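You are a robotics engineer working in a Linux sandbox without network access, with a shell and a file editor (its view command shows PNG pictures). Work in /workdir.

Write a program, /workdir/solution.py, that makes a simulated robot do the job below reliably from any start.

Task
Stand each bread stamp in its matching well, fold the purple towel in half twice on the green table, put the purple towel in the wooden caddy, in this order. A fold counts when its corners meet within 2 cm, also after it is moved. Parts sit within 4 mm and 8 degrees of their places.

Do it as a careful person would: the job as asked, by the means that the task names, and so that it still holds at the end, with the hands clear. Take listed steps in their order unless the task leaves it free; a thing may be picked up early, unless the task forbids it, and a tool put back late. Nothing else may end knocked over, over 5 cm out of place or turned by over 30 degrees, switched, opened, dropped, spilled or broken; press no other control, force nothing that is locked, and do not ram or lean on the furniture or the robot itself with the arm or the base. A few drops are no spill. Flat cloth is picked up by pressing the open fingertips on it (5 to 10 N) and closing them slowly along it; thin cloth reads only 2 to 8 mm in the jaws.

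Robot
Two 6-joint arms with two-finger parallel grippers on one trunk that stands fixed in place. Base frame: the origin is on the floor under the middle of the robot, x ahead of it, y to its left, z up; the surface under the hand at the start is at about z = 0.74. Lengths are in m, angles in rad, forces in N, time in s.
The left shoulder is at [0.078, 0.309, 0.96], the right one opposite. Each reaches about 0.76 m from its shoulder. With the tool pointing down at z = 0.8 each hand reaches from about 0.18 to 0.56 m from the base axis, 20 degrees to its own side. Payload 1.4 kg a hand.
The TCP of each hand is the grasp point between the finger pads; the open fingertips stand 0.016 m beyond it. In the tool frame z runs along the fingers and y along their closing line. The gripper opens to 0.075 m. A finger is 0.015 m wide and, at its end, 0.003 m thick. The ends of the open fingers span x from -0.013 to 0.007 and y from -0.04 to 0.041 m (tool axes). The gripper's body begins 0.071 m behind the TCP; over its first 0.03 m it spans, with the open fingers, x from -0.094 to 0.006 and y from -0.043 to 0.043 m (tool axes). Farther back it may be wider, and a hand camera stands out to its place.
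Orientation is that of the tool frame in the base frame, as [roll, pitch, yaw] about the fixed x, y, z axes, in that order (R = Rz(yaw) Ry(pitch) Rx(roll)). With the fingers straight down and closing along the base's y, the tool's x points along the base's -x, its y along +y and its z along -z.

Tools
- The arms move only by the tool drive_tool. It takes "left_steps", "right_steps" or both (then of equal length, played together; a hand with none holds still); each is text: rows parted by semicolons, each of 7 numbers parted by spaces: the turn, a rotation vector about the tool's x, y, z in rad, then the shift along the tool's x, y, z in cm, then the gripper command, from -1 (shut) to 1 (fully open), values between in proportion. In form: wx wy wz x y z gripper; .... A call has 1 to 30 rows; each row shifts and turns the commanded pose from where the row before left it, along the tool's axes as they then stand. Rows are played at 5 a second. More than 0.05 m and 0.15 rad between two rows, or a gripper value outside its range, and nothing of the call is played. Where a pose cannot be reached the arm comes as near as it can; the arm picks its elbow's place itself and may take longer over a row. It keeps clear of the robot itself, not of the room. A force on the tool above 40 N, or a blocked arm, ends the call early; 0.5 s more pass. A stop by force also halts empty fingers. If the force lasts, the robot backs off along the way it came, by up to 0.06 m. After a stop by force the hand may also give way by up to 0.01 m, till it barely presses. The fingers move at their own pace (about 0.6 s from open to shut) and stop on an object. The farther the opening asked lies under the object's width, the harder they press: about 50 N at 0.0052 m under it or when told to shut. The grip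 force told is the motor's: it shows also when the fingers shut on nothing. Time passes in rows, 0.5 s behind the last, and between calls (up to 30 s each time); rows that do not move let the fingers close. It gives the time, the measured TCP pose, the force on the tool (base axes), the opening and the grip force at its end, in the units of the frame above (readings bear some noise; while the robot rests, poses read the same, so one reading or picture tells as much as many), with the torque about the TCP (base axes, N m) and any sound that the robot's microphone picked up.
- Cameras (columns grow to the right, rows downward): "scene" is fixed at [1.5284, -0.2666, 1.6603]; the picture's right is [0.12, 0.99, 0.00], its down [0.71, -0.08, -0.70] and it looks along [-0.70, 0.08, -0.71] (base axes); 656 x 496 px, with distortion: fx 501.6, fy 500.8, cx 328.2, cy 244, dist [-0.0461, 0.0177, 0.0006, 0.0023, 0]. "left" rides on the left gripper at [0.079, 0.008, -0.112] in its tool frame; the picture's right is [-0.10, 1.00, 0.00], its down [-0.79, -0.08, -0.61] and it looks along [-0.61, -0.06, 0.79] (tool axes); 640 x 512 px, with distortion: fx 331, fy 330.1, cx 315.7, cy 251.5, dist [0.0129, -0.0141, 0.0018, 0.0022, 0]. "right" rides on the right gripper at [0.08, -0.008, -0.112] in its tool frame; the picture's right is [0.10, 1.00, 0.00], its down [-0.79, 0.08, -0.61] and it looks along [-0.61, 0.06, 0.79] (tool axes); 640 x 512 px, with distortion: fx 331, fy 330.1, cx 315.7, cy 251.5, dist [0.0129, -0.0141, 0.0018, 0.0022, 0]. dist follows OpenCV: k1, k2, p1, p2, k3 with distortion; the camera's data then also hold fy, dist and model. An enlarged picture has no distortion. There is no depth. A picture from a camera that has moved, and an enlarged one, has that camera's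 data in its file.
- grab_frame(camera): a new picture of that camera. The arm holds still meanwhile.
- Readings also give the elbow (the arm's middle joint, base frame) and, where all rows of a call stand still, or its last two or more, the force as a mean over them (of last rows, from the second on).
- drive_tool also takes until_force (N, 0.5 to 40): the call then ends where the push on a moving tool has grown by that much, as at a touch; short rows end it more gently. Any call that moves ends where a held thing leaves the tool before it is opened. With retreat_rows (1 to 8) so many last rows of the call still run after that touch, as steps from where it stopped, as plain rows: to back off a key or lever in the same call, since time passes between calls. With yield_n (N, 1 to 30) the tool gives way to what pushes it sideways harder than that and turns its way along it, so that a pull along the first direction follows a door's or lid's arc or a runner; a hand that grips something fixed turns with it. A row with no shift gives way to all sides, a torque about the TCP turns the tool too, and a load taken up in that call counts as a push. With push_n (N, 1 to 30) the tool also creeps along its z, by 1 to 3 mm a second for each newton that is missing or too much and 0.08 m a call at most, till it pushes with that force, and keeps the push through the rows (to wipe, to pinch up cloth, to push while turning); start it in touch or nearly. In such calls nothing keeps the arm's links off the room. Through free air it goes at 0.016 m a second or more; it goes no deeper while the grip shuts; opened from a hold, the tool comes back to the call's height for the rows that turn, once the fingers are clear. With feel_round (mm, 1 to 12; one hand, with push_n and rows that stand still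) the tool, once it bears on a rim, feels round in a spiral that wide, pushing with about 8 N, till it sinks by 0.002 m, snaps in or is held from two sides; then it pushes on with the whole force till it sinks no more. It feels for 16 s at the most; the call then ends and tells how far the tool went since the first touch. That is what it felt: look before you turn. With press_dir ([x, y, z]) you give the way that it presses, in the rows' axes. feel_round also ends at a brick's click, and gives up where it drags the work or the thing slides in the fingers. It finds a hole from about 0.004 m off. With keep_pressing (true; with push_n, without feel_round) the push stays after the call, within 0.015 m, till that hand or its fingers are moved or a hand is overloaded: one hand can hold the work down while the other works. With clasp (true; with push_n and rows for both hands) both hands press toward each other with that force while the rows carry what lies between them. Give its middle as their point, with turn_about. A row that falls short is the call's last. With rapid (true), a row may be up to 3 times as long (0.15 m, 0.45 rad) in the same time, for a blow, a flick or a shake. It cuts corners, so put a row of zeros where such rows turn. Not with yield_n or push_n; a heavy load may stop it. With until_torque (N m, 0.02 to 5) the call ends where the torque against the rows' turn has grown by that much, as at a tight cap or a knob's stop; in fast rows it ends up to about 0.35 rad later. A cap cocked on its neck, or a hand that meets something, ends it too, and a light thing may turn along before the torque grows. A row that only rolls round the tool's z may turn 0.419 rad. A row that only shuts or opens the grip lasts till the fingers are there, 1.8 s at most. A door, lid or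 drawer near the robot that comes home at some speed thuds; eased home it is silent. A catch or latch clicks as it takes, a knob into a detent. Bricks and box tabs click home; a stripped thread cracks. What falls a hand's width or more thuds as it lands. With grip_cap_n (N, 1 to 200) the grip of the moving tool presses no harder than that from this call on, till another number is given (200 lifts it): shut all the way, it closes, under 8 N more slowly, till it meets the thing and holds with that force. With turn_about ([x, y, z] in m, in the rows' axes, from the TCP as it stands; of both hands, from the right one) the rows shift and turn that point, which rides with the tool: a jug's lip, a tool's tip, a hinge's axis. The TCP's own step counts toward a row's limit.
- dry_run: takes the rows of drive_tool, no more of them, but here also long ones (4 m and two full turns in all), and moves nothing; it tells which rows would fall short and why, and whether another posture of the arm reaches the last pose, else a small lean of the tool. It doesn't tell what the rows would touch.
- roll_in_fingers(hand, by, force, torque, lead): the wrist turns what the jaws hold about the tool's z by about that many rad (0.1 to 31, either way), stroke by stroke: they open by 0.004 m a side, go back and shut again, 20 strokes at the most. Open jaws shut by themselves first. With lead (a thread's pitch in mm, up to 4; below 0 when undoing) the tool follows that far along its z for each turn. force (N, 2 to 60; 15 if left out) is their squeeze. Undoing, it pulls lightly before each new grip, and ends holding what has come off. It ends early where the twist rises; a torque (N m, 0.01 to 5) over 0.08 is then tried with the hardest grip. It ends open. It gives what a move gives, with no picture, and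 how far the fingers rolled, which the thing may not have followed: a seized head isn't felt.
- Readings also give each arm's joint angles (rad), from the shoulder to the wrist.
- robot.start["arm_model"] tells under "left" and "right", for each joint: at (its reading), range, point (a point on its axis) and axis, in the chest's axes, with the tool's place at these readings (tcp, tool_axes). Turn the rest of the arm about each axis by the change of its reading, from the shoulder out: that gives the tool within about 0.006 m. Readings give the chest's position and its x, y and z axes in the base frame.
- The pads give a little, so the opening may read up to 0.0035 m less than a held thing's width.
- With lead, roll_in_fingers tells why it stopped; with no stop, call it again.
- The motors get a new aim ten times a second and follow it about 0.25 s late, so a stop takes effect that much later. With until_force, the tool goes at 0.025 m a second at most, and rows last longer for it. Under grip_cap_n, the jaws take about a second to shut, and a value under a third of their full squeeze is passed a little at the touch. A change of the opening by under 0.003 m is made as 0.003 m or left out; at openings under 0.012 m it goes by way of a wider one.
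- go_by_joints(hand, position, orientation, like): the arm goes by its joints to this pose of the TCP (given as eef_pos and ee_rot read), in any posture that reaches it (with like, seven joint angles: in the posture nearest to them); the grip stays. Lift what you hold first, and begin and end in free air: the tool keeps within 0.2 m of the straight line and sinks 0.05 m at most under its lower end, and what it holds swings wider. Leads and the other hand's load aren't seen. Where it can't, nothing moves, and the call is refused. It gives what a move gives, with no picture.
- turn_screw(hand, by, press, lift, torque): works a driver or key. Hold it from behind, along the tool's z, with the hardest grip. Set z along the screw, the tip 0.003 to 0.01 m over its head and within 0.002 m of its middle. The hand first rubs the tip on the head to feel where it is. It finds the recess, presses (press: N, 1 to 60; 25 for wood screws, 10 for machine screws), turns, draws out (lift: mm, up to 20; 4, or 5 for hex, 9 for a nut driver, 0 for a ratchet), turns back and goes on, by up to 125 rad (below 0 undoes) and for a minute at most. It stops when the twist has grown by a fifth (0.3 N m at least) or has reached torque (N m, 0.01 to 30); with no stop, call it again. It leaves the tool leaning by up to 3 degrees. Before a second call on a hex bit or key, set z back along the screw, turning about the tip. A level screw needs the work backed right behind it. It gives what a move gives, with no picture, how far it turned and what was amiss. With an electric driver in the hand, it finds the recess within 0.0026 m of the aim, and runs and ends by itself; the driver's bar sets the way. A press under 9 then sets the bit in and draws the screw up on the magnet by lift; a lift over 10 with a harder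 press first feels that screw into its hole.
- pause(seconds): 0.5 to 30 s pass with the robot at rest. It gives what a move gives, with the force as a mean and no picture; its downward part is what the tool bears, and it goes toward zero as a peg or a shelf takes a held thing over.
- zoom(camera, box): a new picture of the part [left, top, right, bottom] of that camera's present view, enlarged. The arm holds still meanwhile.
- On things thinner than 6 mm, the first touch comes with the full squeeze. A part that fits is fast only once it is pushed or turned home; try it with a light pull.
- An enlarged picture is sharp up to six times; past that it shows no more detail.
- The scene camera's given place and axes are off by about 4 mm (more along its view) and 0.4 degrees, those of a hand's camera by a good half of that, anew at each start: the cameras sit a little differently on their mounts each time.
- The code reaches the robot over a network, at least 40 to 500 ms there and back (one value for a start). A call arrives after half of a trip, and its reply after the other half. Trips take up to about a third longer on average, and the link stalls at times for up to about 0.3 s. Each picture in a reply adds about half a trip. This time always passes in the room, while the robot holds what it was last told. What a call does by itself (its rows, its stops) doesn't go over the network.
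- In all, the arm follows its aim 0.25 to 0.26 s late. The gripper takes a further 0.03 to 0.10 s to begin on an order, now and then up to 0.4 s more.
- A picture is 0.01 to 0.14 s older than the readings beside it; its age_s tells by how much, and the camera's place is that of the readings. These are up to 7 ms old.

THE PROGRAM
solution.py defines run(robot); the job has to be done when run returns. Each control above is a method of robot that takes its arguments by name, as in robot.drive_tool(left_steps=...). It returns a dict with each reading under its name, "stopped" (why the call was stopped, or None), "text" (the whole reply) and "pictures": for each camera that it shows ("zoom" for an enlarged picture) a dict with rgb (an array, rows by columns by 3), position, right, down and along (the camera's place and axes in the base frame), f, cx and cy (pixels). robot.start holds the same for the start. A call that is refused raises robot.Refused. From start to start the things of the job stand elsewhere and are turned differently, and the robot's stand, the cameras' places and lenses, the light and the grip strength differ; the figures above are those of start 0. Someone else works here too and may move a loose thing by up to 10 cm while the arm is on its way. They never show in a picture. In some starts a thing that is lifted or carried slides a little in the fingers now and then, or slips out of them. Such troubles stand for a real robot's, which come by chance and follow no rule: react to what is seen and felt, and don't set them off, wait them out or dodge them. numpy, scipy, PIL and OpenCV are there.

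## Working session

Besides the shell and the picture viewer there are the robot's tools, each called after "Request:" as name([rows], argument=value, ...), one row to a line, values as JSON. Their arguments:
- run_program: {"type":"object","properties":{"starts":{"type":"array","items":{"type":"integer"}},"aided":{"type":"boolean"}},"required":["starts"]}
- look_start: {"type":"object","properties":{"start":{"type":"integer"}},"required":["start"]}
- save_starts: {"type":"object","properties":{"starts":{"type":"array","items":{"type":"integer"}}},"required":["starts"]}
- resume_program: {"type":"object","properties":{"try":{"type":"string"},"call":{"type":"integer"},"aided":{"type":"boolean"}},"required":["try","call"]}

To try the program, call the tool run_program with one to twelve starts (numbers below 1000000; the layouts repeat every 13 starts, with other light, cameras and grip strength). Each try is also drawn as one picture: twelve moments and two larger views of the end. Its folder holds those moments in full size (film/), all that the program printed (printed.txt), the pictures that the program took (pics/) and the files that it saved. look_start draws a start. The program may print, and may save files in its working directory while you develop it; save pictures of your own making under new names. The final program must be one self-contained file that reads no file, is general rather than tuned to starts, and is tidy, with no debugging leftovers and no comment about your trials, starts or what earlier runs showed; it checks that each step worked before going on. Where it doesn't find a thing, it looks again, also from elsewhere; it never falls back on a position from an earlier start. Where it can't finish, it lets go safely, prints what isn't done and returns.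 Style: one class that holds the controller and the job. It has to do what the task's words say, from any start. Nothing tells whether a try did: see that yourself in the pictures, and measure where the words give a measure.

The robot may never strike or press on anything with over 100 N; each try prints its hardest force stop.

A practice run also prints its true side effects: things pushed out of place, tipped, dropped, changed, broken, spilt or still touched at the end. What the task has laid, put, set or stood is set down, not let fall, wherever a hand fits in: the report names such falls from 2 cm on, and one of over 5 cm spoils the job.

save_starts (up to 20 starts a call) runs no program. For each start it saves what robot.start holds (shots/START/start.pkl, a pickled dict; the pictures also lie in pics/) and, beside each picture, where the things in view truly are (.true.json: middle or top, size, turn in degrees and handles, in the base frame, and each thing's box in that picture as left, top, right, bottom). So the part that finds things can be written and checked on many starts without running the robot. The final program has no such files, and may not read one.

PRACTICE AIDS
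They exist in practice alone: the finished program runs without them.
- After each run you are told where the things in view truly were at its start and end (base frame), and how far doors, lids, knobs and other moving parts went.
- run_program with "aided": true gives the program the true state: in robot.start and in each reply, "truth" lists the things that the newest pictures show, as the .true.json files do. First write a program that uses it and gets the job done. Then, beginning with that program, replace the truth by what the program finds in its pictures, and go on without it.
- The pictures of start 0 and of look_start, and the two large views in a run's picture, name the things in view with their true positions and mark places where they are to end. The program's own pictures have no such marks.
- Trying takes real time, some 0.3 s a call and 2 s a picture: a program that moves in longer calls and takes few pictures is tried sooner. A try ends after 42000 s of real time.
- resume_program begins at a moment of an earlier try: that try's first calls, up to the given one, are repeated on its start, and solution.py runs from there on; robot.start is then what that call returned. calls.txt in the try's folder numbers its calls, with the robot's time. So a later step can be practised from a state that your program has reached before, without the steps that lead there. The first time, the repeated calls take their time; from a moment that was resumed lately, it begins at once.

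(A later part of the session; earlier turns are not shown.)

```bash
cd /workdir; cat src/a_stamps.py; sed -n 1,140p src/a_head.py; cat src/dev_tail.py src/e90.py
```

```text
# ---------------------------------------------------------------- finding the stamps

def axes_along(way):
    """The least turn that takes z to this direction."""
    normal = np.cross(Z, way)
    return turn(normal / (np.linalg.norm(normal) + 1e-12) * np.arccos(np.clip(way[2], -1, 1)))


def lowest_point(kind, ways):
    """How far above its origin a stamp ends downward, for these directions from its head to its handle."""
    radius, along = stamp_profile(kind).T
    return (along * ways[..., 2:] - radius * np.hypot(ways[..., :1], ways[..., 1:2])).min(-1)


def resting_way(kind, angle):
    """The direction from head to handle of a stamp that lies flat."""
    return unit(level(angle) - (HEAD_RADIUS[kind] - 0.0124) / 0.06 * Z)


def stamp_likeness(views, kind, origins, ways):
    """How well the views' colours suit a stamp at each of these origins and directions."""
    r, total = HEAD_RADIUS[kind], 0
    band = np.array([[0.022, r * np.sin(angle), r * np.cos(angle)] for angle in np.linspace(-1, 1, 5)])
    wood = np.array([[0.031, 0, 0.6 * r], [0.045, 0, 0], [0.06, 0, 0], [0.075, 0.008, 0], [0.075, -0.008, 0], [0.087, 0, 0]])
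    beside = np.array([[0.055, 0.017, 0], [0.055, -0.017, 0], [0.08, 0.018, 0], [0.08, -0.018, 0], [0.102, 0, 0],
                       [0.02, r + 0.005, 0], [0.02, -r - 0.005, 0]])
    for view in views:
        side = unit(np.cross(ways, view.t - origins))
        frames = np.stack([ways, side, np.cross(side, ways)], 1)
        banded, wooden, clear = (project(view, origins[:, None] + points @ frames) for points in (band, wood, beside))
        banded = (chance_at(view, kind, banded).mean(1) - 0.5 * chance_at(view, kind, np.hstack([wooden[:, 1:], clear])).mean(1)).clip(0)
        wooden = (chance_at(view, WOOD, wooden) + 0.5 * chance_at(view, YELLOW, wooden) - 0.3 * chance_at(view, BOARD, wooden)).clip(0, 1)
        end_on = (unit(view.t - origins) * ways).sum(1) ** 4
        total += (0.1 + banded) * wooden.mean(1) ** 2 * (1.3 - (1 - end_on) * chance_at(view, WOOD, clear).mean(1))
    return total


def novelty(views, stamp, others):
    """How much better a stamp explains the pixels that it covers than what is known to lie behind it; 0 for no better."""
    wood, band = [], []
    for view in views:
        rim = project(view, stamp_points(stamp))
        pixels = np.array(list(product(*np.linspace(rim.min(0), rim.max(0), 22).T)))
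        _, colour, owner = cast(view, pixels, [stamp, *others])
        shown = (owner == 0) & (pixels > 0).all(1) & (pixels < view.image.shape[1::-1]).all(1)
        pixels, banded = pixels[shown], colour[shown] == stamp.kind
        behind = cast(view, pixels, others)[1]
        wood += list((chance_at(view, WOOD, pixels) - chance_at(view, behind, pixels))[~banded & (behind >= 0)])
        band += list((chance_at(view, stamp.kind, pixels) * (behind != stamp.kind))[banded & (behind >= 0)])
    return max(0, 1.5 * sum(wood) / (len(wood) + 40) + 0.7 * sum(band) / (len(band) + 10))


def stamp_guesses(views, kind, others, allowed):
    """Likely poses of a stamp: its band is put on streaks of its colour, and its handle every way that it can rest."""
    ways = [Z] + [resting_way(kind, angle) for angle in np.arange(0, 6.2, 0.2)]
    ways = np.array(ways + [turn(tilt * level(angle)) @ Z for tilt in (0.35, 1.0, 1.3, 1.9) for angle in np.arange(0, 6.2, 0.4 / np.sin(tilt))])
    origins, guesses = [], []
    for view in views:
        streak = (cv2.blur(view.chance[kind], (3, 3)) - 1.5 * cv2.blur(view.chance[kind], (25, 25)))[::2, ::2]
        pixels = 2.0 * np.argwhere(streak > 0.12)[np.argsort(-streak[streak > 0.12]), ::-1]
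        pixels = pixels[allowed(on_level(view, pixels, TABLE_Z + 0.025))]
        _, colours, owners = zip(*(cast(view, pixels + step, others) for step in ([0, 0], [2, 0], [-2, 0], [0, 2], [0, -2])))
        pixels = pixels[(np.array(colours) != kind).all(0) & ~np.isin(owners[0], [i for i, body in enumerate(others) if not len(body.boxes)])][:300]
        sight = unit(rays(view, pixels))[:, None]
        front = 0.022 * ways + HEAD_RADIUS[kind] * unit(np.cross(ways, np.cross(ways, sight)))
        for floor in TABLE_Z + np.array([0, 0.01]):
            depth = (floor - lowest_point(kind, ways) + front[..., 2] - view.t[2]) / sight[..., 2]
            origins.append((view.t + depth[..., None] * sight - front).reshape(-1, 3))
    origins = np.vstack(origins)
    ways = np.tile(ways, (len(origins) // len(ways), 1))
    scores = stamp_likeness(views, kind, origins, ways) * allowed(origins + 0.01 * ways) * allowed(origins + 0.07 * ways) * np.where(ways[:, 2] == 1, 1.2, 1)
    least = max(0.015, 0.25 * scores.max(initial=0))
    while len(guesses) < 40 and scores.max(initial=0) > least:
        origin, way = origins[scores.argmax()], ways[scores.argmax()]
        stamp = stamp_body(kind, axes_along(way), origin)
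        guesses.append((scores.max() ** 0.5 * novelty(views, stamp, others) ** 2, stamp))
        scores *= (np.linalg.norm(origins - origin, axis=1) > 0.012) | (ways @ way < 0.95)
    return [stamp for score, stamp in sorted(guesses, key=lambda guess: -guess[0])[:5] if score]


def align_stamp(views, stamp, others, reaches, shift=0.004, spin=0.1):
    """Moves a stamp to where the views show it, as far as is likely for these spreads of its shift and its turn."""
    axes, middle = stamp.R, placed(stamp, 0.05 * Z)

    def put(values):
        stamp.R = turn(values[3:]) @ axes
        stamp.t = middle + values[:3] - 0.05 * stamp.R[:, 2]

    return align(views, stamp, put, np.zeros(6), np.r_[shift * np.ones(3), spin * np.ones(3)], reaches, others)


def let_rest(views, stamp, others):
    """Makes a stamp that nearly stands or lies flat do so exactly, on what is under it."""
    middle, way = placed(stamp, 0.05 * Z), stamp.R[:, 2]
    floor = TABLE_Z + max([body.boxes[0, 5] for body in others if len(body.boxes) and covers(body, stamp.t + 0.02 * way)], default=0)
    for wanted in (Z, resting_way(stamp.kind, heading(way))):
        if wanted @ way > 0.993 and abs(stamp.t[2] + lowest_point(stamp.kind, way) - floor) < 0.007:
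            stamp.R, stamp.t = axes_along(wanted), flat(middle - 0.05 * wanted) + (floor - TABLE_Z - lowest_point(stamp.kind, wanted)) * Z
            align_stamp(views, stamp, others, (5, 2), [0.005, 0.005, 1e-6], [1e-5, 1e-5, 0.1])


def score_stamp(views, stamp, others, reaches):
    """Fits a stamp to the views; returns how well its outline and its colours then suit them."""
    share = align_stamp(views, stamp, others, reaches).share
    return share ** 2 * stamp_likeness(views, stamp.kind, stamp.t[None], stamp.R[None, :, 2])[0] ** 0.5 * novelty(views, stamp, others)


def find_stamp(views, kind, others, allowed):
    """The stamp of this kind that suits the views best, with its score."""
    guesses = stamp_guesses(views, kind, others, allowed)
    for stamp in guesses:
        stamp.score = score_stamp(views, stamp, others, (6, 4, 2))
    return max(guesses, key=lambda stamp: stamp.score, default=Record(score=0))
"""Stands five bread stamps in their wells, folds a towel twice and lays it in the caddy.

Things are found by fitting their known shapes to the pictures. The caddy also serves as the
target against which the scene camera and the joints of both arms are calibrated.
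Lengths are in m and angles in rad, in the base frame unless a comment says otherwise.
"""
import re
from collections import namedtuple
from contextlib import suppress
from itertools import product
from types import SimpleNamespace as Record

import cv2
import numpy as np
from scipy.optimize import least_squares
from scipy.spatial.transform import Rotation
from scipy.stats import theilslopes

X, Y, Z = np.eye(3)
TABLE_Z, TABLE_LENGTH = 0.74, 1.2

LEFT, RIGHT = "left", "right"
SIDE = {LEFT: 1, RIGHT: -1}
JOINT_RANGE = np.array([[-2.58, 3.01], [-1.53, 2.05], [0.04, 3.05], [-1.53, 1.53], [0.04, 3.1], [-2.05, 2.05]])
JOINT_STIFFNESS = np.array([80, 80, 80, 10, 10, 10])  # N m per rad
UPPER_ARM, FOREARM = 0.264, np.array([0.245, 0, 0.06])
WRIST_TO_TCP = np.array([0.044, 0, 0.1663])
FINGERTIP = np.array([-0.003, 0, 0.016])
FULL_OPENING = 0.075
CHEST_CLEAR = 0.188  # the least x of a wrist in front of the chest
HAND = np.zeros(3), np.eye(3)  # the tool's pose in its own frame
FINGER_SECTIONS = ((0.016, -0.007, 0.003), (0.008, -0.012, 0.005), (0, -0.018, 0.007), (-0.01, -0.027, 0.01), (-0.02, -0.036, 0.013),
                   (-0.03, -0.047, 0.017), (-0.04, -0.06, 0.022), (-0.052, -0.094, 0.026), (-0.068, -0.094, 0.027))  # z, least x, thickness
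FINGER_ENDS = np.array([[0.003, 0.04, 0.016], [0.003, -0.04, 0.016]])  # as a hand's camera sees them, in tool axes

# The five stamps and their wells go by their colours, from the largest to the smallest.
RED, YELLOW, WHITE, GREEN, BLUE, WOOD, TABLE, BOARD, GREY, PURPLE, SHADED_WOOD, SHADED_TABLE = range(12)
STAMP_NAMES = ("largest", "large", "medium", "small", "smallest")
HEAD_RADIUS = np.array([0.027, 0.0235, 0.02, 0.017, 0.014])
WELLS = np.array([[x, 0.101, 0.008] for x in (-0.1034, -0.0388, 0.0188, 0.0704, 0.1165)])
COMPARTMENT = 0.138, 0.096  # half the length and the breadth of the towel's place in the caddy
TOWEL_WIDTH, TOWEL_LENGTH, STRIP_LENGTH = 0.317, 0.46, 0.465
HOVER = 0.06  # how far from a stamp the open hand stops to look at it
OVERHANG = 0.0175  # how far a hem may jut past the table's edge and still stay level
HEM_INSET = {LEFT: 0.043, RIGHT: 0.046}  # how far from its hems the hands take the open towel
JAW_CANT = {LEFT: 0, RIGHT: 0.009}  # the slope of the jaws' line at which both fingertips bear alike on the open towel
MIDDLE_STRIPE = -0.005  # where the towel's middle stripe runs, across from its middle line
PINCHED_STRIPES = np.array([-0.084, -0.035, 0.025, 0.072])  # where the others run, from fingers that have lifted one even ridge

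# Each colour as a chain of regressions on g = log(green), r = log(red) - g and b = log(blue) - g:
# mean and spread of g; mean, slope on g and spread of r; mean, slopes on g and r, spread of b.
COLOURS = np.float32([
    [3.48, 0.45, 1.30, -0.25, 0.15, -0.37, 0.08, -0.09, 0.12],
    [4.52, 0.45, 0.42, -0.28, 0.07, -1.43, -0.38, -1.64, 0.19],
    [4.89, 0.33, 0.11, -0.16, 0.05, -0.18, 0.00, -1.04, 0.05],
    [4.24, 0.45, -0.67, -0.19, 0.19, -0.85, 0.05, 0.16, 0.12],
    [3.81, 0.45, -0.37, -0.12, 0.17, 0.34, -0.07, -0.52, 0.08],
    [4.71, 0.40, 0.38, -0.33, 0.07, -0.67, -0.10, -1.12, 0.17],
    [5.05, 0.35, -0.25, 0.20, 0.08, -0.21, 0.15, 0.00, 0.07],
    [5.12, 0.22, 0.15, -0.22, 0.04, -0.37, 0.10, -1.57, 0.05],
    [3.65, 0.42, 0.06, 0.01, 0.07, -0.13, 0.05, -0.06, 0.09],
    [4.55, 0.45, 0.44, -0.35, 0.11, 0.40, -0.10, 0.59, 0.08],
    [3.60, 0.35, 0.36, 0.35, 0.16, -0.68, -0.08, 0.00, 0.10],
    [3.60, 0.40, -0.21, -0.16, 0.07, -0.30, 0.00, 0.00, 0.05]])


# A stage of a move: the TCP's pose, the jaws' opening, a downward push in N and the least number of
# rows to take for it. What is None stays as it was.
Step = namedtuple("Step", "position axes opening push rows", defaults=[None] * 5)


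# What an arm's readings miss: offsets of its joints, a shift of its base, and a turn and a shift of its camera.
JOINTS, BASE, CAMERA_TURN, CAMERA_SHIFT = slice(0, 6), slice(6, 9), slice(9, 12), slice(12, 15)
ERROR_SPREAD = np.r_[0.004, 0.004, 0.004, 0.06, 0.04, 0.05, np.repeat([0.05, 0.003], 3), 0.002, 0.002, 0.003]


class Trouble(Exception):
    """A step did not go as planned."""


# ---------------------------------------------------------------- geometry and kinematics

def turn(vector):
    return cv2.Rodrigues(np.asarray(vector, float))[0]


def turn_between(start, end):
    """The rotation vector, in the axes of start, that leads to end."""
    return Rotation.from_matrix(start.T @ end).as_rotvec()


def unit(vector):
    return vector / np.linalg.norm(vector, axis=-1, keepdims=True)


def heading(vector):
    return np.arctan2(vector[1], vector[0])


def level(angle):
    return np.array([np.cos(angle), np.sin(angle), 0])


def angle_between(start, end):
    """The turn about z that leads from one direction to another."""
    return heading(turn(-heading(start) * Z) @ end)


def flat(point):
    return np.array([point[0], point[1], TABLE_Z])


def tool_axes(azimuth, tilt, roll=0.0):
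    """Fingers down, then tilted to point toward the azimuth, then rolled about themselves."""
    return turn(azimuth * Z) @ turn(-tilt * Y) @ np.diag([-1.0, 1, -1]) @ turn(roll * Z)


def edge_axes(inward, lean, tilt):
    """Jaws closing across an edge; the fingers tilt along it and then lean to point inward."""
    along = np.cross(inward, Z)
    return turn(lean * along) @ tool_axes(heading(along), tilt)


def fingertips(position, axes):
    return position + axes @ FINGERTIP


def tips_at(point, axes, *rest, **named):
    """The step that brings the middle of the fingertips to a point."""
    return Step(point - axes @ FINGERTIP, axes, *rest, **named)


def between(start, end, part):
    position, opening, push = (old + part * (new - old) for old, new in
                               ((start.position, end.position), (start.opening, end.opening), (start.push, end.push)))
    return Step(position, start.axes @ turn(part * turn_between(start.axes, end.axes)), opening, push)


def shoulder(hand):
    return np.array([0.06, 0.3 * SIDE[hand], 0.96])

import builtins, os, pickle, time
np.set_printoptions(precision=4, suppress=True, linewidth=170)
def log(*a):
    with open('log.txt', 'a') as f: builtins.print(*a, file=f)
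def things(r): return {t['name'] + ('_top' if 'top' in t else ''): t for t in r.get('truth', [])}
def start_no(): return int(os.getcwd().split('start')[-1].split('_')[0])
class Spy:
    def __init__(s, robot): s.r = robot; s.start = robot.start; s.Refused = robot.Refused; s.truth = things(robot.start); s.n = 0; s.pics = []
    def __getattr__(s, name):
        def call(**kw):
            r = getattr(s.r, name)(**kw); s.n += 1; s.truth.update(things(r)); s.last = r
            x = [l for l in r['text'].split('\n') if not l.startswith(('left_', 'right_', 'chest', 'clock', 'left joints', 'right joints'))]
            if any(l and not l.startswith('stops so far') for l in x) and name == "drive_tool": log('  TEXT', s.n, ' '.join(x)[:300])
            if 'out of reach' in r['text']: log('  ROWS', {k: str(v)[:300] for k, v in kw.items()}, r['text'])
            return r
        return call
class Dev(Job):
    def __init__(s, robot):
        super().__init__(Spy(robot))
    def drive(s, *a, **k):
        r = super().drive(*a, **k)
        if s.overview is not None: s.save()
        return r
    def show(s, *hands, tag=''):
        for h in hands:
            p, R = s.pose(h); g, G = s.goal[h][:2]
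            dq = joints_of(h, *s.read_pose(h))[0] - joints_of(h, *s.aim[h])[0]
            log(tag, '#%d' % s.robot.n, h[0], 't', s.reading['clock'], p, 'err', ((p - g) * 1000).round(1), np.degrees(G @ turn_between(G, R)).round(1), 'dq', (dq * 1000).round(), 'F', s.reading[h + '_force'], 'w', s.width(h), s.reading[h + '_grip_force'])
    def towel(s, tag=''):
        t = s.robot.truth['purple towel']
        C = np.array(t['own_corners']); D = np.linalg.norm(C[:, None] - C[None], axis=2)
        u = unit((np.array(t['centre']) - C.mean(0)) * [1, 1, 0]); a = turn(-0.62 * Z) @ u; rel = (C[:0:-1] - C[0]) @ np.array([a, -np.cross(a, Z), Z]).T
        if D.max() < 0.09: log('TOWEL', tag, '#%d' % s.robot.n, 'at', C[0].round(3), 'loop,closed,up', *(rel * 1000).round().astype(int), 'max', round(D.max() * 1000), 'top', t['top_z'], 'open', t['lies_open'])
        else: log('TOWEL', tag, '#%d' % s.robot.n, C.round(3).tolist(), '1-0, 2-3', *((C[[1, 2]] - C[[0, 3]]) * 1000).round().astype(int), 'top', t['top_z'], 'open', t['lies_open'])
        return C
    def save(s, name='state.pkl'):
        pickle.dump({k: v for k, v in s.__dict__.items() if k not in ('robot', 'reading', 'fit_log') and not k.startswith('overview')} | dict(goal={h: tuple(g) for h, g in s.goal.items()}, overview=Record(K=s.overview.K, R=s.overview.R, t=s.overview.t, image=np.zeros((*s.overview.image.shape[:2], 0)))), open('%03d_' % s.robot.n + name, 'wb'))
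    def load(s, f):
        d = pickle.load(open(f, 'rb')); s.__dict__.update(d)
        s.goal = {h: Step(*g) for h, g in d['goal'].items()}; s.overview.image = np.zeros((496, 656, 0))
    def z(s, p, w=0.6, tag=''):
        s.scene_view(np.array(p, float), w); return s.towel(tag)

def dry(j, plans):
    aim, goal = dict(j.aim), dict(j.goal)
    k = {h + '_steps': ';'.join(j.row_to(h, s._replace(opening=0.0)) for s in plans[h]) for h in plans}
    j.aim, j.goal = aim, goal
    return j.robot.dry_run(**k)
Dev.note = lambda s, **k: log('  note', '#%d' % s.robot.n, ' '.join(f'{a} {np.round(b, 4)}' for a, b in k.items()))
def _peek(s, p, tag, w=0.4):
    s.z(p, w, tag); log('    widths', s.width(LEFT), s.width(RIGHT))
Dev.peek = _peek
def _find_folded(s, *a, **k):
    P = Job.find_folded(s, *a, **k); s.towel('seen'); s.save(); return P
Dev.find_folded = _find_folded
def _bodies(s, without=None): return Job.bodies(s, without) + getattr(s, 'virtual', [])
Dev.bodies = _bodies
def fake_stamps(s):
    s.stamps = {}; s.virtual = [s.in_its_well(k) for k in range(5)]; s.board = board_body(s.caddy.R, placed(s.caddy, np.array([0.02, 0.21, 0])))
def _find_towel(s):
    T = Job.find_towel(s); C = s.towel('flat'); log('   found', T.middle, C.mean(0), heading(T.across), T.whole); return T
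Dev.find_towel = _find_towel
def _calibrate(s):
    Job.calibrate(s); s.off = s.caddy.t - s.robot.truth['wooden caddy']['centre']; s.off[2] = 0; s.save()
    log('CAL off', s.off, 'yaw', heading(s.caddy.R[:, 0]), 'corner', s.table_corner, 'chi', (s.fit_log.fun[39:] ** 2).mean().round(2), len(s.fit_log.fun), *[(s.error[h] * 1000).round().astype(int) for h in SIDE])
Dev.calibrate = _calibrate
def true_mid(s, kind):
    t = s.robot.truth.get(STAMP_NAMES[kind] + ' bread stamp')
    return (np.array(t['centre']) + s.off, t['tilt']) if t else (np.zeros(3), None)
def report(s, tag, stamp):
    c, tilt = true_mid(s, stamp.kind)
    log('   ', tag, '#%d' % s.robot.n, 't', s.reading['clock'], 'kind', stamp.kind, 'est-true', ((placed(stamp, 0.046 * Z) - c) * 1000).round(1), 'tilt', round(np.degrees(np.arccos(min(1, stamp.R[2, 2]))), 1), tilt, 'true-well', ((c - 0.046 * Z - s.well(stamp.kind)) * 1000).round(1), 'w', s.width(LEFT))
def keep(s, view, tag):
    v = Record(**{k: x for k, x in vars(view).items() if k not in ('chance', 'image')}, rgb=np.uint8(view.image.clip(0, 255).round()))
    pickle.dump(dict(view=v, truth=dict(s.robot.truth), off=getattr(s, 'off', None), caddy=s.caddy, board=s.board, stamps=s.stamps, held=s.held, pose=s.pose(LEFT), corner=s.table_corner), open('%03d_%s.view' % (s.robot.n, tag), 'wb'))
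    return view
Dev.hand_view = lambda s, hand: keep(s, Job.hand_view(s, hand), hand)
Dev.scene_view = lambda s, *a: keep(s, Job.scene_view(s, *a), 'scene')
def _survey(s):
    Job.survey(s); b = s.robot.truth['stamp board']
    log('SURVEY board', ((s.board.t - b['centre'] - s.off) * 1000).round(1), np.degrees(heading(s.board.R[:, 0])).round(1), b['yaw'] - 90)
    for st in s.stamps.values(): report(s, 'found', st)
    s.save()
Dev.survey = _survey
def _see_held(s, view, *a):
    st = Job.see_held(s, view, *a); report(s, 'held', st); return st
Dev.see_held = _see_held
def desc(A):
    az = heading(A[:, 1]) - np.pi / 2; return 'az %d tilt %d' % ((np.degrees(az) + 180) % 360 - 180, np.degrees(np.arctan2(A[:, 2] @ level(az), -A[2, 2])))
def _take(s, stamp, grasp):
    log('TAKE #%d' % s.robot.n, stamp.kind, 'cost %.2f' % grasp.cost, grasp.along, desc(grasp.step.axes), 'real %d' % (time.time() - T0)); Job.take(s, stamp, grasp)
Dev.take = _take
def _release(s, opening):
    k = s.held.kind; log('    release', desc(s.goal[LEFT].axes))
    try: Job.release(s, opening)
    finally:
        if k in s.stamps: report(s, 'SET', s.stamps[k])
    s.save()
Dev.release = _release
T0 = time.time()
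def print(*a): log('PRINT', *a); builtins.print(*a)
def _settle(s, *a, **k):
    n = s.robot.n; Job.settle(s, *a, **k); log('    settle', s.robot.n - n, ((s.pose(LEFT)[0] - s.goal[LEFT].position) * 1000).round(1))
Dev.settle = _settle
Dev.peek_hand = lambda s, tag: s.hand_view(LEFT) if getattr(s, 'verbose', 0) else None
def _raw(j, tag, p):
    if not getattr(j, 'verbose', 0): return
    h = min(SIDE, key=j.width); j.scene_view(np.array(p, float) + 0.08 * Y, 0.5); t = j.robot.truth['purple towel']; C = np.array(t['own_corners'])
    log(tag, '#%d' % j.robot.n, 'tip', ((j.tip(h) - j.off) * 1000).round(), *(C * 1000).round().astype(int), 'top', t['top_z'], 'w', j.width(h))
Dev.raw = _raw
P = dict(gap=0.048, out=0.01, at=0.072, rise=0.004, push=4, stages=3)
def next_trial():
    import fcntl
    lock = open('/workdir/trials.lock', 'w'); fcntl.flock(lock, fcntl.LOCK_EX)
    L = open('/workdir/trials.txt').read().strip().split('\n')
    open('/workdir/trials.txt', 'w').write('\n'.join(L[1:]) + '\n')
    P.update(eval('dict(' + L[0] + ')')); log('TRIAL', L[0])
def resumed(robot):
    j = Dev(robot); n = start_no()
    j.load('/workdir/runs/' + open('/workdir/points.txt').read().split('\n%d ' % n)[1].split()[0] + '_state.pkl')
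    return j
def _attempt(s, step):
    log('=====', step.__name__, s.robot.n, 't', s.reading['clock'], 'real', round(time.time() - T0))
    if s.overview is not None: s.save()
    return Job.attempt(s, step)
Dev.attempt = _attempt
P['d'] = (0, 0)
def _peek_both(s, spots):
    if not getattr(s, 'verbose', 0): return
    C = np.array(s.flat_corners) + s.off; a = unit((C[0] - C[1]) * [1, 1, 0]); m = (C[0] + C[1]) / 2
    log('RES pinch', [round(1000 * (spots[h] - m) @ a, 1) for h in SIDE], [round(1000 * (s.tip(h) - m) @ a, 1) for h in SIDE], [round(1000 * (s.tip(h) - m) @ np.cross(a, Z), 1) for h in SIDE], [s.width(h) for h in SIDE])
    for h in SIDE: s.hand_view(h)
Dev.peek = _peek_both
def _find_towel2(s):
    T = _find_towel(s); s.flat_corners = s.robot.truth['purple towel']['own_corners']; return T
Dev.find_towel = _find_towel2
class Lite(Job):
    def __init__(s, robot): super().__init__(Spy(robot))
    save, load, note = Dev.save, Dev.load, Dev.note
    def drive(s, *a, **k):
        r = super().drive(*a, **k)
        if s.overview is not None: s.save()
        return r
    def raw(s, *a, **k): pass
    peek = raw
    show = Dev.show
    def attempt(s, step):
        log('=====', step.__name__, s.robot.n, 't', s.reading['clock'], 'real', round(time.time() - T0)); return super().attempt(step)
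    def hand_view(s, hand): return keep(s, super().hand_view(hand), hand)
    def scene_view(s, *a): return keep(s, super().scene_view(*a), 'scene')
    def take(s, stamp, grasp):
        log('TAKE #%d' % s.robot.n, stamp.kind, 'cost %.2f' % grasp.cost, grasp.along, desc(grasp.step.axes)); super().take(stamp, grasp)
    def calibrate(s):
        super().calibrate(); log('CAL', s.caddy.t, heading(s.caddy.R[:, 0]), s.table_corner, 'chi', (s.fit_log.fun[39:] ** 2).mean().round(2))
def run(robot):
    j = Lite(robot); j.run(); log('real', time.time() - T0)
```

```bash
cd /workdir; cat src/b_job.py; ls runs/193_start1049 | head -80; cat runs/193_start1049/printed.txt | head -80
```

```text
# ---------------------------------------------------------------- the controller and the job

class Job:
    def __init__(self, robot):
        self.robot, self.reading = robot, robot.start
        self.error = {hand: np.zeros(15) for hand in SIDE}
        self.aim = {hand: self.read_pose(hand) for hand in SIDE}
        self.goal = {hand: Step(*self.aim[hand], FULL_OPENING, 0.0) for hand in SIDE}
        self.trim = {hand: np.zeros(6) for hand in SIDE}
        self.scene_fix = np.eye(3), np.zeros(3)
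        self.overview = self.caddy = self.board = self.table_corner = self.held = self.packet = None
        self.stamps = {}
        self.failed_grasps = {kind: [] for kind in range(len(WELLS))}

    # ---- moving

    def read_pose(self, hand):
        return np.array(self.reading[hand + "_eef_pos"]), Rotation.from_euler("xyz", self.reading[hand + "_ee_rot"]).as_matrix()

    def width(self, hand):
        return self.reading[hand + "_width"]

    def true_pose(self, hand, q):
        """Where the tool truly is when the joints read these angles."""
        position, axes = pose_of(hand, q + self.error[hand][JOINTS])
        return position + self.error[hand][BASE], axes

    def joints(self, hand, position, axes):
        """What the joints read when the tool truly is at this pose."""
        return joints_of(hand, position - self.error[hand][BASE], axes, self.error[hand][JOINTS])[0]

    def pose(self, hand):
        """Where the tool truly is."""
        return self.true_pose(hand, joints_of(hand, *self.read_pose(hand))[0])

    def room(self, hand, position, axes):
        """The room to the limits of reach at a true pose; below 0 the pose can't be reached."""
        return joints_of(hand, position - self.error[hand][BASE], axes, self.error[hand][JOINTS])[1]

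    def drive(self, plans, pace=0.045, **options):
        """Leads one hand or both through lists of steps; returns why the robot stopped, or None."""
        rows = {hand: [self.goal[hand]] for hand in plans}
        for stage in zip(*plans.values()):
            count = 1
            for hand, wish in zip(plans, stage):
                start = rows[hand][-1]
                end = start._replace(**{name: value for name, value in wish._asdict().items() if value is not None})
                rows[hand].append(end)
                count = max(count, wish.rows or 1, np.linalg.norm(end.position - start.position) / pace + abs(end.push - start.push) / 4,
                            np.linalg.norm(turn_between(start.axes, end.axes)) / 0.135 + abs(end.push - start.push) / 7)
            for row in rows.values():
                row[-1:] = [between(*row[-2:], part) for part in np.linspace(0, 1, int(np.ceil(count)) + 1)[1:]]
        for hand, row in rows.items():
            if min(self.room(hand, step.position, step.axes) for step in row[1:]) < -0.02:
                raise Trouble(f"the {hand} hand can't reach that far")
        for first in range(1, len(row), 30):
            steps = {hand + "_steps": ";".join(self.row_to(hand, step) for step in row[first:first + 30]) for hand, row in rows.items()}
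            self.reading = self.robot.drive_tool(**steps, **options)
            stop = self.reading["stopped"] or ("out of reach" if "out of reach" in self.reading["text"] else None)
            if stop:
                for hand in plans:
                    self.take_over(hand)
                lost = re.search(r"row (\d+).*left the tool", stop)
                index = min(first + int(lost[1]), len(row) - 1) if lost else None
                if lost and all(row[index].opening for row in rows.values()):  # cloth has only brushed the open fingers
                    return self.drive({hand: row[index:] for hand, row in rows.items()}, pace, **options)
                return stop
        return None

    def lead(self, plans, pace=0.045):
        """Drives through steps that nothing should stop."""
        stop = self.drive(plans, pace)
        if stop:
            raise Trouble(f"a hand was stopped: {stop}")

    def row_to(self, hand, step):
        """The row that leads on to a step. To push down, the soft joints are aimed as far past it as they will yield."""
        q = self.joints(hand, step.position, step.axes) + self.trim[hand]
        if step.push:
            heights = np.array([fingertips(*self.true_pose(hand, q + 1e-4 * one))[2] for one in np.eye(7, 6)])
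            q = q - step.push * (heights[:6] - heights[6]) / 1e-4 / JOINT_STIFFNESS
        (position, axes), (old_position, old_axes) = pose_of(hand, q), self.aim[hand]
        spin, shift = turn_between(old_axes, axes), position - old_position
        part = 1 / max(1, np.linalg.norm(spin) / 0.149, np.linalg.norm(shift) / 0.049)
        self.aim[hand], self.goal[hand] = (old_position + part * shift, old_axes @ turn(part * spin)), step
        row = *(part * spin), *(100 * part * shift @ old_axes), 2 * step.opening / FULL_OPENING - 1
        return " ".join(f"{value:.5f}" for value in row)

    def take_over(self, hand):
        """Goes on from where the tool is, as the robot does after a stop."""
        self.aim[hand], self.trim[hand] = self.read_pose(hand), np.zeros(6)
        self.goal[hand] = Step(*self.pose(hand), self.goal[hand].opening, 0.0)

    def sweep(self, hand, start, end, count=None):
        """Steps that lead from one step to another by even turns of the joints."""
        first, last = self.joints(hand, *start[:2]), self.joints(hand, *end[:2])
        count = count or int(abs(last - first).max() / 0.25) + 1
        return [Step(*self.true_pose(hand, q), end.opening, end.push) for q in np.linspace(first, last, count + 1)[1:]]

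    def swing(self, targets):
        """Sweeps of equal length that lead each hand to its target."""
        count = max(len(self.sweep(hand, self.goal[hand], target)) for hand, target in targets.items())
        return {hand: self.sweep(hand, self.goal[hand], target, count) for hand, target in targets.items()}

    def rest_pose(self, hand):
        position = np.array([0.24, 0.42 * SIDE[hand], 1.06])
        return position, tool_axes(heading(position - shoulder(hand)), 0.3)

    def park(self, *hands):
        self.drive(self.swing({hand: Step(*self.rest_pose(hand), FULL_OPENING) for hand in hands}))

    # ---- looking

    def scene_view(self, point=None, width=None):
        """A picture from the scene camera: all of it, or enlarged to a level disc of this width around a point."""
        if point is None:
            picture = self.robot.grab_frame(camera="scene")["pictures"]["scene"]
        else:
            size = np.array(self.overview.image.shape[1::-1])
            rim = project(self.overview, point + width / 2 * np.array([level(angle) for angle in np.arange(16) * np.pi / 8]))
            half = min(1, (np.ptp(rim, axis=0) / size).max()) * size / 2
            middle = np.clip((rim.min(0) + rim.max(0)) / 2, half, size - half)
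            picture = self.robot.zoom(camera="scene", box=[int(value) for value in (*(middle - half), *(middle + half))])["pictures"]["zoom"]
        view = make_view(picture)
        view.R, view.t = self.scene_fix[0] @ view.R, view.t + self.scene_fix[1]
        if point is None:
            self.overview = view
        return view

    def hand_view(self, hand):
        view = make_view(self.robot.grab_frame(camera=hand)["pictures"][hand])
        position, axes = self.read_pose(hand)
        view.hand, view.joints = hand, joints_of(hand, position, axes)[0]
        view.mount = axes.T @ view.R, (view.t - position) @ axes
        view.R, view.t = self.hand_camera(view)
        return view

    def mounted(self, view):
        """The true axes and place, in the tool's frame, of the camera that took a hand's picture."""
        (axes, origin), error = view.mount, self.error[view.hand]
        return axes @ turn(error[CAMERA_TURN]), origin + axes @ error[CAMERA_SHIFT]

    def hand_camera(self, view):
        (position, axes), (mount_axes, mount_origin) = self.true_pose(view.hand, view.joints), self.mounted(view)
        return axes @ mount_axes, position + axes @ mount_origin

    def look_at(self, hand, point, distance, tilt=0.0, roll=0.0, swerve=0.0):
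        """A hand's picture that has the point in the part that the fingers leave free."""
        for swerve, tilt, distance in product(swerve * np.linspace(1, 0, 6), np.arange(tilt, 1.2, 0.1), distance + np.arange(3) * 0.05):
            axes = tool_axes(heading(point - shoulder(hand)) + swerve, tilt, roll)
            position = point - axes @ (distance * np.array([-0.34, 0, 0.94]) + [0.079, 0, -0.112])
            if position[2] > TABLE_Z + 0.15 and self.room(hand, position, axes) > 0.08:
                self.drive({hand: self.swing({hand: Step(position, axes, FULL_OPENING)})[hand] + [Step(rows=1)]})
                return self.hand_view(hand)
        raise Trouble(f"the {hand} hand has no view of {point.round(2)}")

    # ---- calibration

    def find_caddy(self):
        """Finds the caddy with the scene camera; returns the enlarged view of it."""
        axes, origin = find_rectangle(self.scene_view(), (WOOD, WHITE), (0.145, 0.14), TABLE_Z + 0.015)
        view, fits = self.scene_view(origin, 0.62), []
        for quarter in range(4):
            caddy = caddy_body(axes @ turn(quarter * np.pi / 2 * Z), origin)
            caddy.t = on_level(view, project(view, origin) + best_shift(view, caddy, 24)[0], TABLE_Z)
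            align_flat([view], caddy, (14, 8, 4))
            fits.append((best_shift(view, caddy, 0)[1], caddy))
        score, self.caddy = max(fits, key=lambda fit: fit[0])
        if score < 0.45:
            raise Trouble("the caddy was not found")
        align_flat([view], self.caddy, (3, 2))
        return view

    def calibrate(self):
        """Finds the errors of both arms and of the scene camera, and the caddy's place, from views of the caddy."""
        self.park(*SIDE)
        scene, sightings, finger_ends = self.find_caddy(), [], []
        self.fit_errors(sightings, finger_ends)
        for hand in (RIGHT, LEFT):
            views = [self.hand_view(hand)]
            for distance, tilt, roll in ((0.36, 0.0, 0.0), (0.3, 0.5, 0.8), (0.32, 0.4, -0.8)):
                views.append(self.look_at(hand, placed(self.caddy, 0.03 * Y), distance, tilt, roll))
                fit = align_camera(views[-1], self.caddy, 50)
                if fit.share > 0.5 and fit.count > 250:
                    spread = np.linalg.inv(fit.certainty) + np.diag(np.repeat([0.002, 0.0006], 3) ** 2)
                    sightings.append((views[-1], np.linalg.cholesky(np.linalg.inv(spread)).T))
                    self.fit_errors(sightings, finger_ends)
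            pixels = fingertip_pixels(views)
            finger_ends += [(views[0], pixels)] * (pixels is not None)
            self.park(hand)
        if self.follow_caddy(self.scene_view(self.caddy.t, 0.62)) > 0:
            raise Trouble("the caddy has been moved")
        if min(sum(view.hand == hand for view, _ in sightings) for hand in SIDE) < 2:
            raise Trouble("the hands' cameras don't see the caddy well")
        axes, origin = scene.R, scene.t
        shift, spin = self.fit_errors(sightings, finger_ends)
        self.caddy.R, self.caddy.t = spin @ self.caddy.R, self.caddy.t + shift
        align_camera(scene, self.caddy, 50, (0.01, 0.012))
        self.scene_fix = scene.R @ axes.T @ self.scene_fix[0], scene.t - origin + self.scene_fix[1]
        self.table_corner = near_right_corner(self.scene_view(), self.caddy.t)

    def fit_errors(self, sightings, finger_ends):
        """Fits the arms' errors to where the hands' cameras saw the caddy and their own fingers.

        Returns the shift and the turn of the caddy that go with them.
        """
        def residuals(values):
            self.error = {LEFT: values[:15], RIGHT: values[15:30]}
            shift, spin = np.array([*values[30:32], 0]), turn(values[32] * Z)
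            misses = [values / np.r_[ERROR_SPREAD, ERROR_SPREAD, 0.015, 0.015, 0.006]]
            for hand in SIDE:  # pointing down ahead of its shoulder, a hand is within millimetres of where it reads
                ahead = shoulder(hand) + [0.34, 0, -0.11]
                misses.append((self.true_pose(hand, joints_of(hand, ahead, tool_axes(0, 0))[0])[0] - ahead) / 0.004)
            for view, weight in sightings:
                axes, origin = self.hand_camera(view)
                misses.append(weight @ np.r_[turn_between(spin @ view.R, axes), origin - spin @ (view.t - self.caddy.t) - self.caddy.t - shift])
            for view, pixels in finger_ends:
                axes, origin = self.mounted(view)
                misses.append((project(Record(K=view.K, R=axes, t=origin), FINGER_ENDS) - pixels).ravel() / 0.5)
            return np.concatenate(misses)

        solution = least_squares(residuals, np.zeros(33), x_scale=0.01, loss="soft_l1", f_scale=2)
        self.fit_log = solution
        residuals(solution.x)
        for hand in SIDE:
            self.goal[hand] = Step(*self.true_pose(hand, joints_of(hand, *self.aim[hand])[0]), *self.goal[hand][2:])
        return np.array([*solution.x[30:32], 0]), turn(solution.x[32] * Z)
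002_scene.view
003_scene.view
004_right.view
005_state.pkl
006_right.view
007_state.pkl
008_right.view
009_state.pkl
010_right.view
011_state.pkl
012_left.view
013_state.pkl
014_left.view
015_state.pkl
016_left.view
017_state.pkl
018_left.view
019_state.pkl
020_scene.view
021_scene.view
022_state.pkl
023_scene.view
024_state.pkl
025_left.view
026_state.pkl
027_left.view
028_state.pkl
029_state.pkl
030_state.pkl
031_state.pkl
032_left.view
033_state.pkl
034_state.pkl
035_state.pkl
036_scene.view
037_state.pkl
038_left.view
039_state.pkl
040_left.view
041_state.pkl
042_left.view
043_state.pkl
044_state.pkl
045_state.pkl
046_state.pkl
047_state.pkl
048_state.pkl
049_left.view
050_state.pkl
051_left.view
052_state.pkl
053_state.pkl
054_state.pkl
055_state.pkl
056_state.pkl
057_left.view
058_state.pkl
059_left.view
060_state.pkl
061_state.pkl
062_state.pkl
063_state.pkl
064_left.view
065_state.pkl
066_left.view
067_state.pkl
068_state.pkl
069_state.pkl
070_state.pkl
071_state.pkl
072_state.pkl
073_left.view
074_state.pkl
075_state.pkl
076_state.pkl
077_state.pkl
078_state.pkl
079_state.pkl
080_left.view
081_state.pkl
Looking again: a hand was stopped: stopped in row 17 (left hand): the held thing left the tool; the commanded pose is now the measured one.
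Looking again: a hand was stopped: stopped in row 5 (left hand): the force on the tool passed its limit at 42 N (the readings are from after the stop); the commanded pose is now the measured one.
Looking again: the large stamp is not where it was.
Looking again: something is in the left hand's way.
Stopped: not every stamp stands in its well.
Looking again: something is in the left hand's way.
Looking again: a hand was stopped: stopped in row 5 (left hand): the force on the tool passed its limit at 42 N (the readings are from after the stop); the commanded pose is now the measured one.
Looking again: a hand was stopped: stopped in row 5 (left hand): the force on the tool passed its limit at 42 N (the readings are from after the stop); the commanded pose is now the measured one.
Looking again: a hand was stopped: stopped in row 5 (left hand): the force on the tool passed its limit at 40 N (the readings are from after the stop); the commanded pose is now the measured one.
Stopped: not every stamp stands in its well.
Looking again: a hand was stopped: stopped in row 5 (left hand): the force on the tool passed its limit at 40 N (the readings are from after the stop); the commanded pose is now the measured one.
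Looking again: a hand was stopped: stopped in row 5 (left hand): the force on the tool passed its limit at 43 N (the readings are from after the stop); the commanded pose is now the measured one.
Looking again: something is in the left hand's way.
Looking again: the smallest stamp did not stay as it was set.
Stopped: not every stamp stands in its well.
Not done: standing the stamps in their wells, the towel's first fold, the towel's second fold, putting the towel in the caddy, the last check of the stamps.
```

```bash
cd /workdir; grep -v "^  TEXT" runs/193_start1049/log.txt | head -70 | cut -c1-220; cat dev/vv.py; cd dev; python vv.py 3 0.8 193_start1049,36,38,40
```

```text
===== calibrate 0 t 0.0 real 0
  note #20 caddy_share 0.6316 moved [ 0.0001 -0.      0.    ] shift [0 0] score 0.7738999724388123
CAL [0.5243 0.19   0.74  ] 0.008851164674740992 [ 0.3173 -0.5296  0.74  ] chi 0.73
===== stand_stamps 21 t 39.0 real 129
  note #23 caddy_share 0.8887 moved [-0.0002 -0.0001  0.    ] shift [ 0 -2] score 0.7998999953269958
  note #25 caddy 0.936 count 687 values [ 0.009  -0.0014  0.0007 -0.0005  0.0011  0.0008]
  note #25 kind 0 score 0.7791 seated 0.0 off [-0.0009  0.0015  0.0022]
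  note #25 kind 4 score 0.8097 seated 0.0 off [0.0068 0.0019 0.0001]
  note #25 kind 3 score 0.4492 seated 0.0 off [-0.0014 -0.0019  0.0013]
  note #25 kind 2 score 0.7239 seated 0.0 off [-0.0031 -0.0012 -0.0021]
  note #25 kind 1 score 1.1298 seated 0.0 off [ 0.0016 -0.0015 -0.0028]
TAKE #25 2 cost 0.01 0.066 az 28 tilt 19
  note #25 routes 1 lack -0.006
  note #27 seen 0.8925 count 83 shift [ 0.0001  0.0056 -0.0015] way [ 0.0019 -0.0049  1.    ] novel 1.4869999885559082
  note #32 held 0.6377 first 0.6377 count 88
  note #32 routes 5 lack -0.006
PRINT Looking again: a hand was stopped: stopped in row 17 (left hand): the held thing left the tool; the commanded pose is now the measured one.
  note #36 caddy_share 0.8453 moved [-0.0001 -0.      0.    ] shift [ 0 -2] score 0.7337999939918518
  note #38 caddy 0.8686 count 641 values [ 0.0092 -0.0008  0.0006 -0.0007  0.0011  0.0008]
  note #38 kind 0 score 0.7971 seated 0.0 off [-0.0011  0.002   0.0037]
  note #38 kind 4 score 0.8308 seated 0.0 off [0.0061 0.0014 0.0016]
  note #38 kind 3 score 0.4119 seated 0.0 off [-0.001  -0.0015  0.0019]
  note #38 kind 2 score 0.2879 seated 0.0042 off [-0.0022  0.0006 -0.0013]
  note #38 kind 1 score 1.3773 seated 0.0165 off [ 0.0037 -0.0032 -0.0011]
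  note #40 caddy 0.7274 count 587 values [-0.0093 -0.0006 -0.0013 -0.0023 -0.0002 -0.0015]
  note #40 kind 2 score 0.3419 seated 0.0097 off [-0.0011 -0.0039  0.0023]
TAKE #40 3 cost 0.24 0.066 az 2 tilt 36
  note #40 routes 1 lack -0.006
  note #42 seen 0.9737 count 111 shift [ 0.0025 -0.002  -0.0006] way [-0.001  -0.0012  1.    ] novel 1.3538000583648682
  note #49 held 0.6335 first 0.6335 count 102
  note #49 routes 1 lack -0.006
  note #51 held 0.5097 first 0.5097 count 79
  note #51 caddy 0.9002 count 406 values [ 0.0135  0.0033  0.0053 -0.0003  0.0013  0.0009]
  note #51 fix [ 0.0058 -0.0013 -0.0066] spin [ 0.01   -0.0193 -0.007 ]
  note #55 over [ 0.0001  0.0007 -0.001 ]
  note #57 caddy 0.9215 count 411 values [ 0.0126  0.0035  0.0058 -0.0002  0.0017  0.0005]
  note #57 left 0.8378 count 93 values [-0.0016 -0.0011  0.      0.0113 -0.018   0.0001] well [-0.0007 -0.0005  0.    ]
TAKE #57 1 cost 0.01 0.066 az -68 tilt 19
  note #57 routes 1 lack -0.006
  note #59 seen 0.7419 count 69 shift [-0.0006  0.0027 -0.0009] way [0.0025 0.0018 1.    ] novel 1.0312000513076782
  note #64 held 0.7857 first 0.7857 count 99
  note #64 routes 10 lack 2.5308
  note #66 held 0.7214 first 0.7214 count 101
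  note #66 caddy 0.7073 count 650 values [-0.0061  0.0027 -0.0005  0.001   0.0015 -0.0001]
  note #66 fix [-0.0013 -0.0009 -0.0162] spin [ 0.0072  0.0182 -0.0023]
  note #71 over [-0.0046 -0.0023  0.0292]
  note #73 held 0.7862 first 0.7862 count 114
  note #73 caddy 0.6854 count 634 values [-0.0075  0.0056 -0.0017 -0.0002  0.0022  0.0013]
  note #73 fix [ 0.003   0.0025 -0.012 ] spin [ 0.0465  0.0103 -0.0157]
  note #78 over [-0.0038 -0.0042  0.0227]
  note #80 held 0.7162 first 0.7162 count 106
  note #80 caddy 0.6733 count 606 values [-0.0121  0.0037  0.0036  0.0001 -0.0005  0.0026]
  note #80 fix [ 0.0007  0.0057 -0.0127] spin [ 0.0333 -0.0478 -0.0092]
PRINT Looking again: a hand was stopped: stopped in row 5 (left hand): the force on the tool passed its limit at 42 N (the readings are from after the stop); the commanded pose is now the measured one.
  note #86 held 0.7091 first 0.7091 count 117
  note #86 routes 4 lack -0.0
  note #88 held 0.6792 first 0.6792 count 108
  note #88 fix [-0.0053 -0.0046 -0.0032] spin [ 0.0159  0.0171 -0.0093]
  note #92 over [ 0.001  -0.0003 -0.0008]
  note #94 left 0.8308 count 108 values [-0.001  -0.0009  0.      0.0121  0.0239 -0.0003] well [-0.0886  0.2043 -0.0087]
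  note #97 caddy_share 0.8568 moved [ 0.0006 -0.0001  0.    ] shift [0 0] score 0.7333999872207642
  note #99 caddy 0.8204 count 594 values [ 0.0075  0.0047  0.0028 -0.0004  0.0008  0.0003]
  note #99 kind 0 score 0.9546 seated 0.0 off [ 0.0017 -0.0011  0.0049]
  note #99 kind 4 score 0.4494 seated 0.0 off [0.0063 0.0027 0.    ]
  note #99 kind 3 score 0.8102 seated 0.8381 off [ 0.0011  0.0003 -0.0014]
  note #99 kind 2 score 0.2357 seated 0.007 off [-0.0059 -0.0002  0.0001]
  note #99 kind 1 score 1.5261 seated 0.0044 off [ 0.0025 -0.0023  0.0006]
  note #101 caddy 0.7397 count 537 values [-0.0078 -0.0003 -0.0023 -0.0024 -0.0002 -0.001 ]
  note #101 kind 2 score 0.3246 seated 0.0092 off [-0.0059 -0.0003 -0.0003]
TAKE #101 1 cost 0.01 0.066 az 84 tilt 19
"""python dev/vv.py cols scale run,n,n run,n : saved views"""
import sys, glob, pickle, numpy as np, cv2
cols, scale, tiles = int(sys.argv[1]), float(sys.argv[2]), []
for a in sys.argv[3:]:
    run, *ns = a.split(',')
    for n in ns:
        im = pickle.load(open(glob.glob('/workdir/runs/%s*/%03d_*.view' % (run, int(n)))[0], 'rb'))['view'].rgb
        im = cv2.resize(im, (int(640 * scale), int(512 * scale)), interpolation=cv2.INTER_AREA).copy(); cv2.putText(im, run[-4:] + ' ' + n, (4, 16), 0, 0.5, (255, 255, 0)); tiles.append(im)
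while len(tiles) % cols: tiles.append(tiles[0] * 0)
cv2.imwrite('/workdir/v/a.png', np.vstack([np.hstack(tiles[i:i + cols]) for i in range(0, len(tiles), cols)])[..., ::-1])
```

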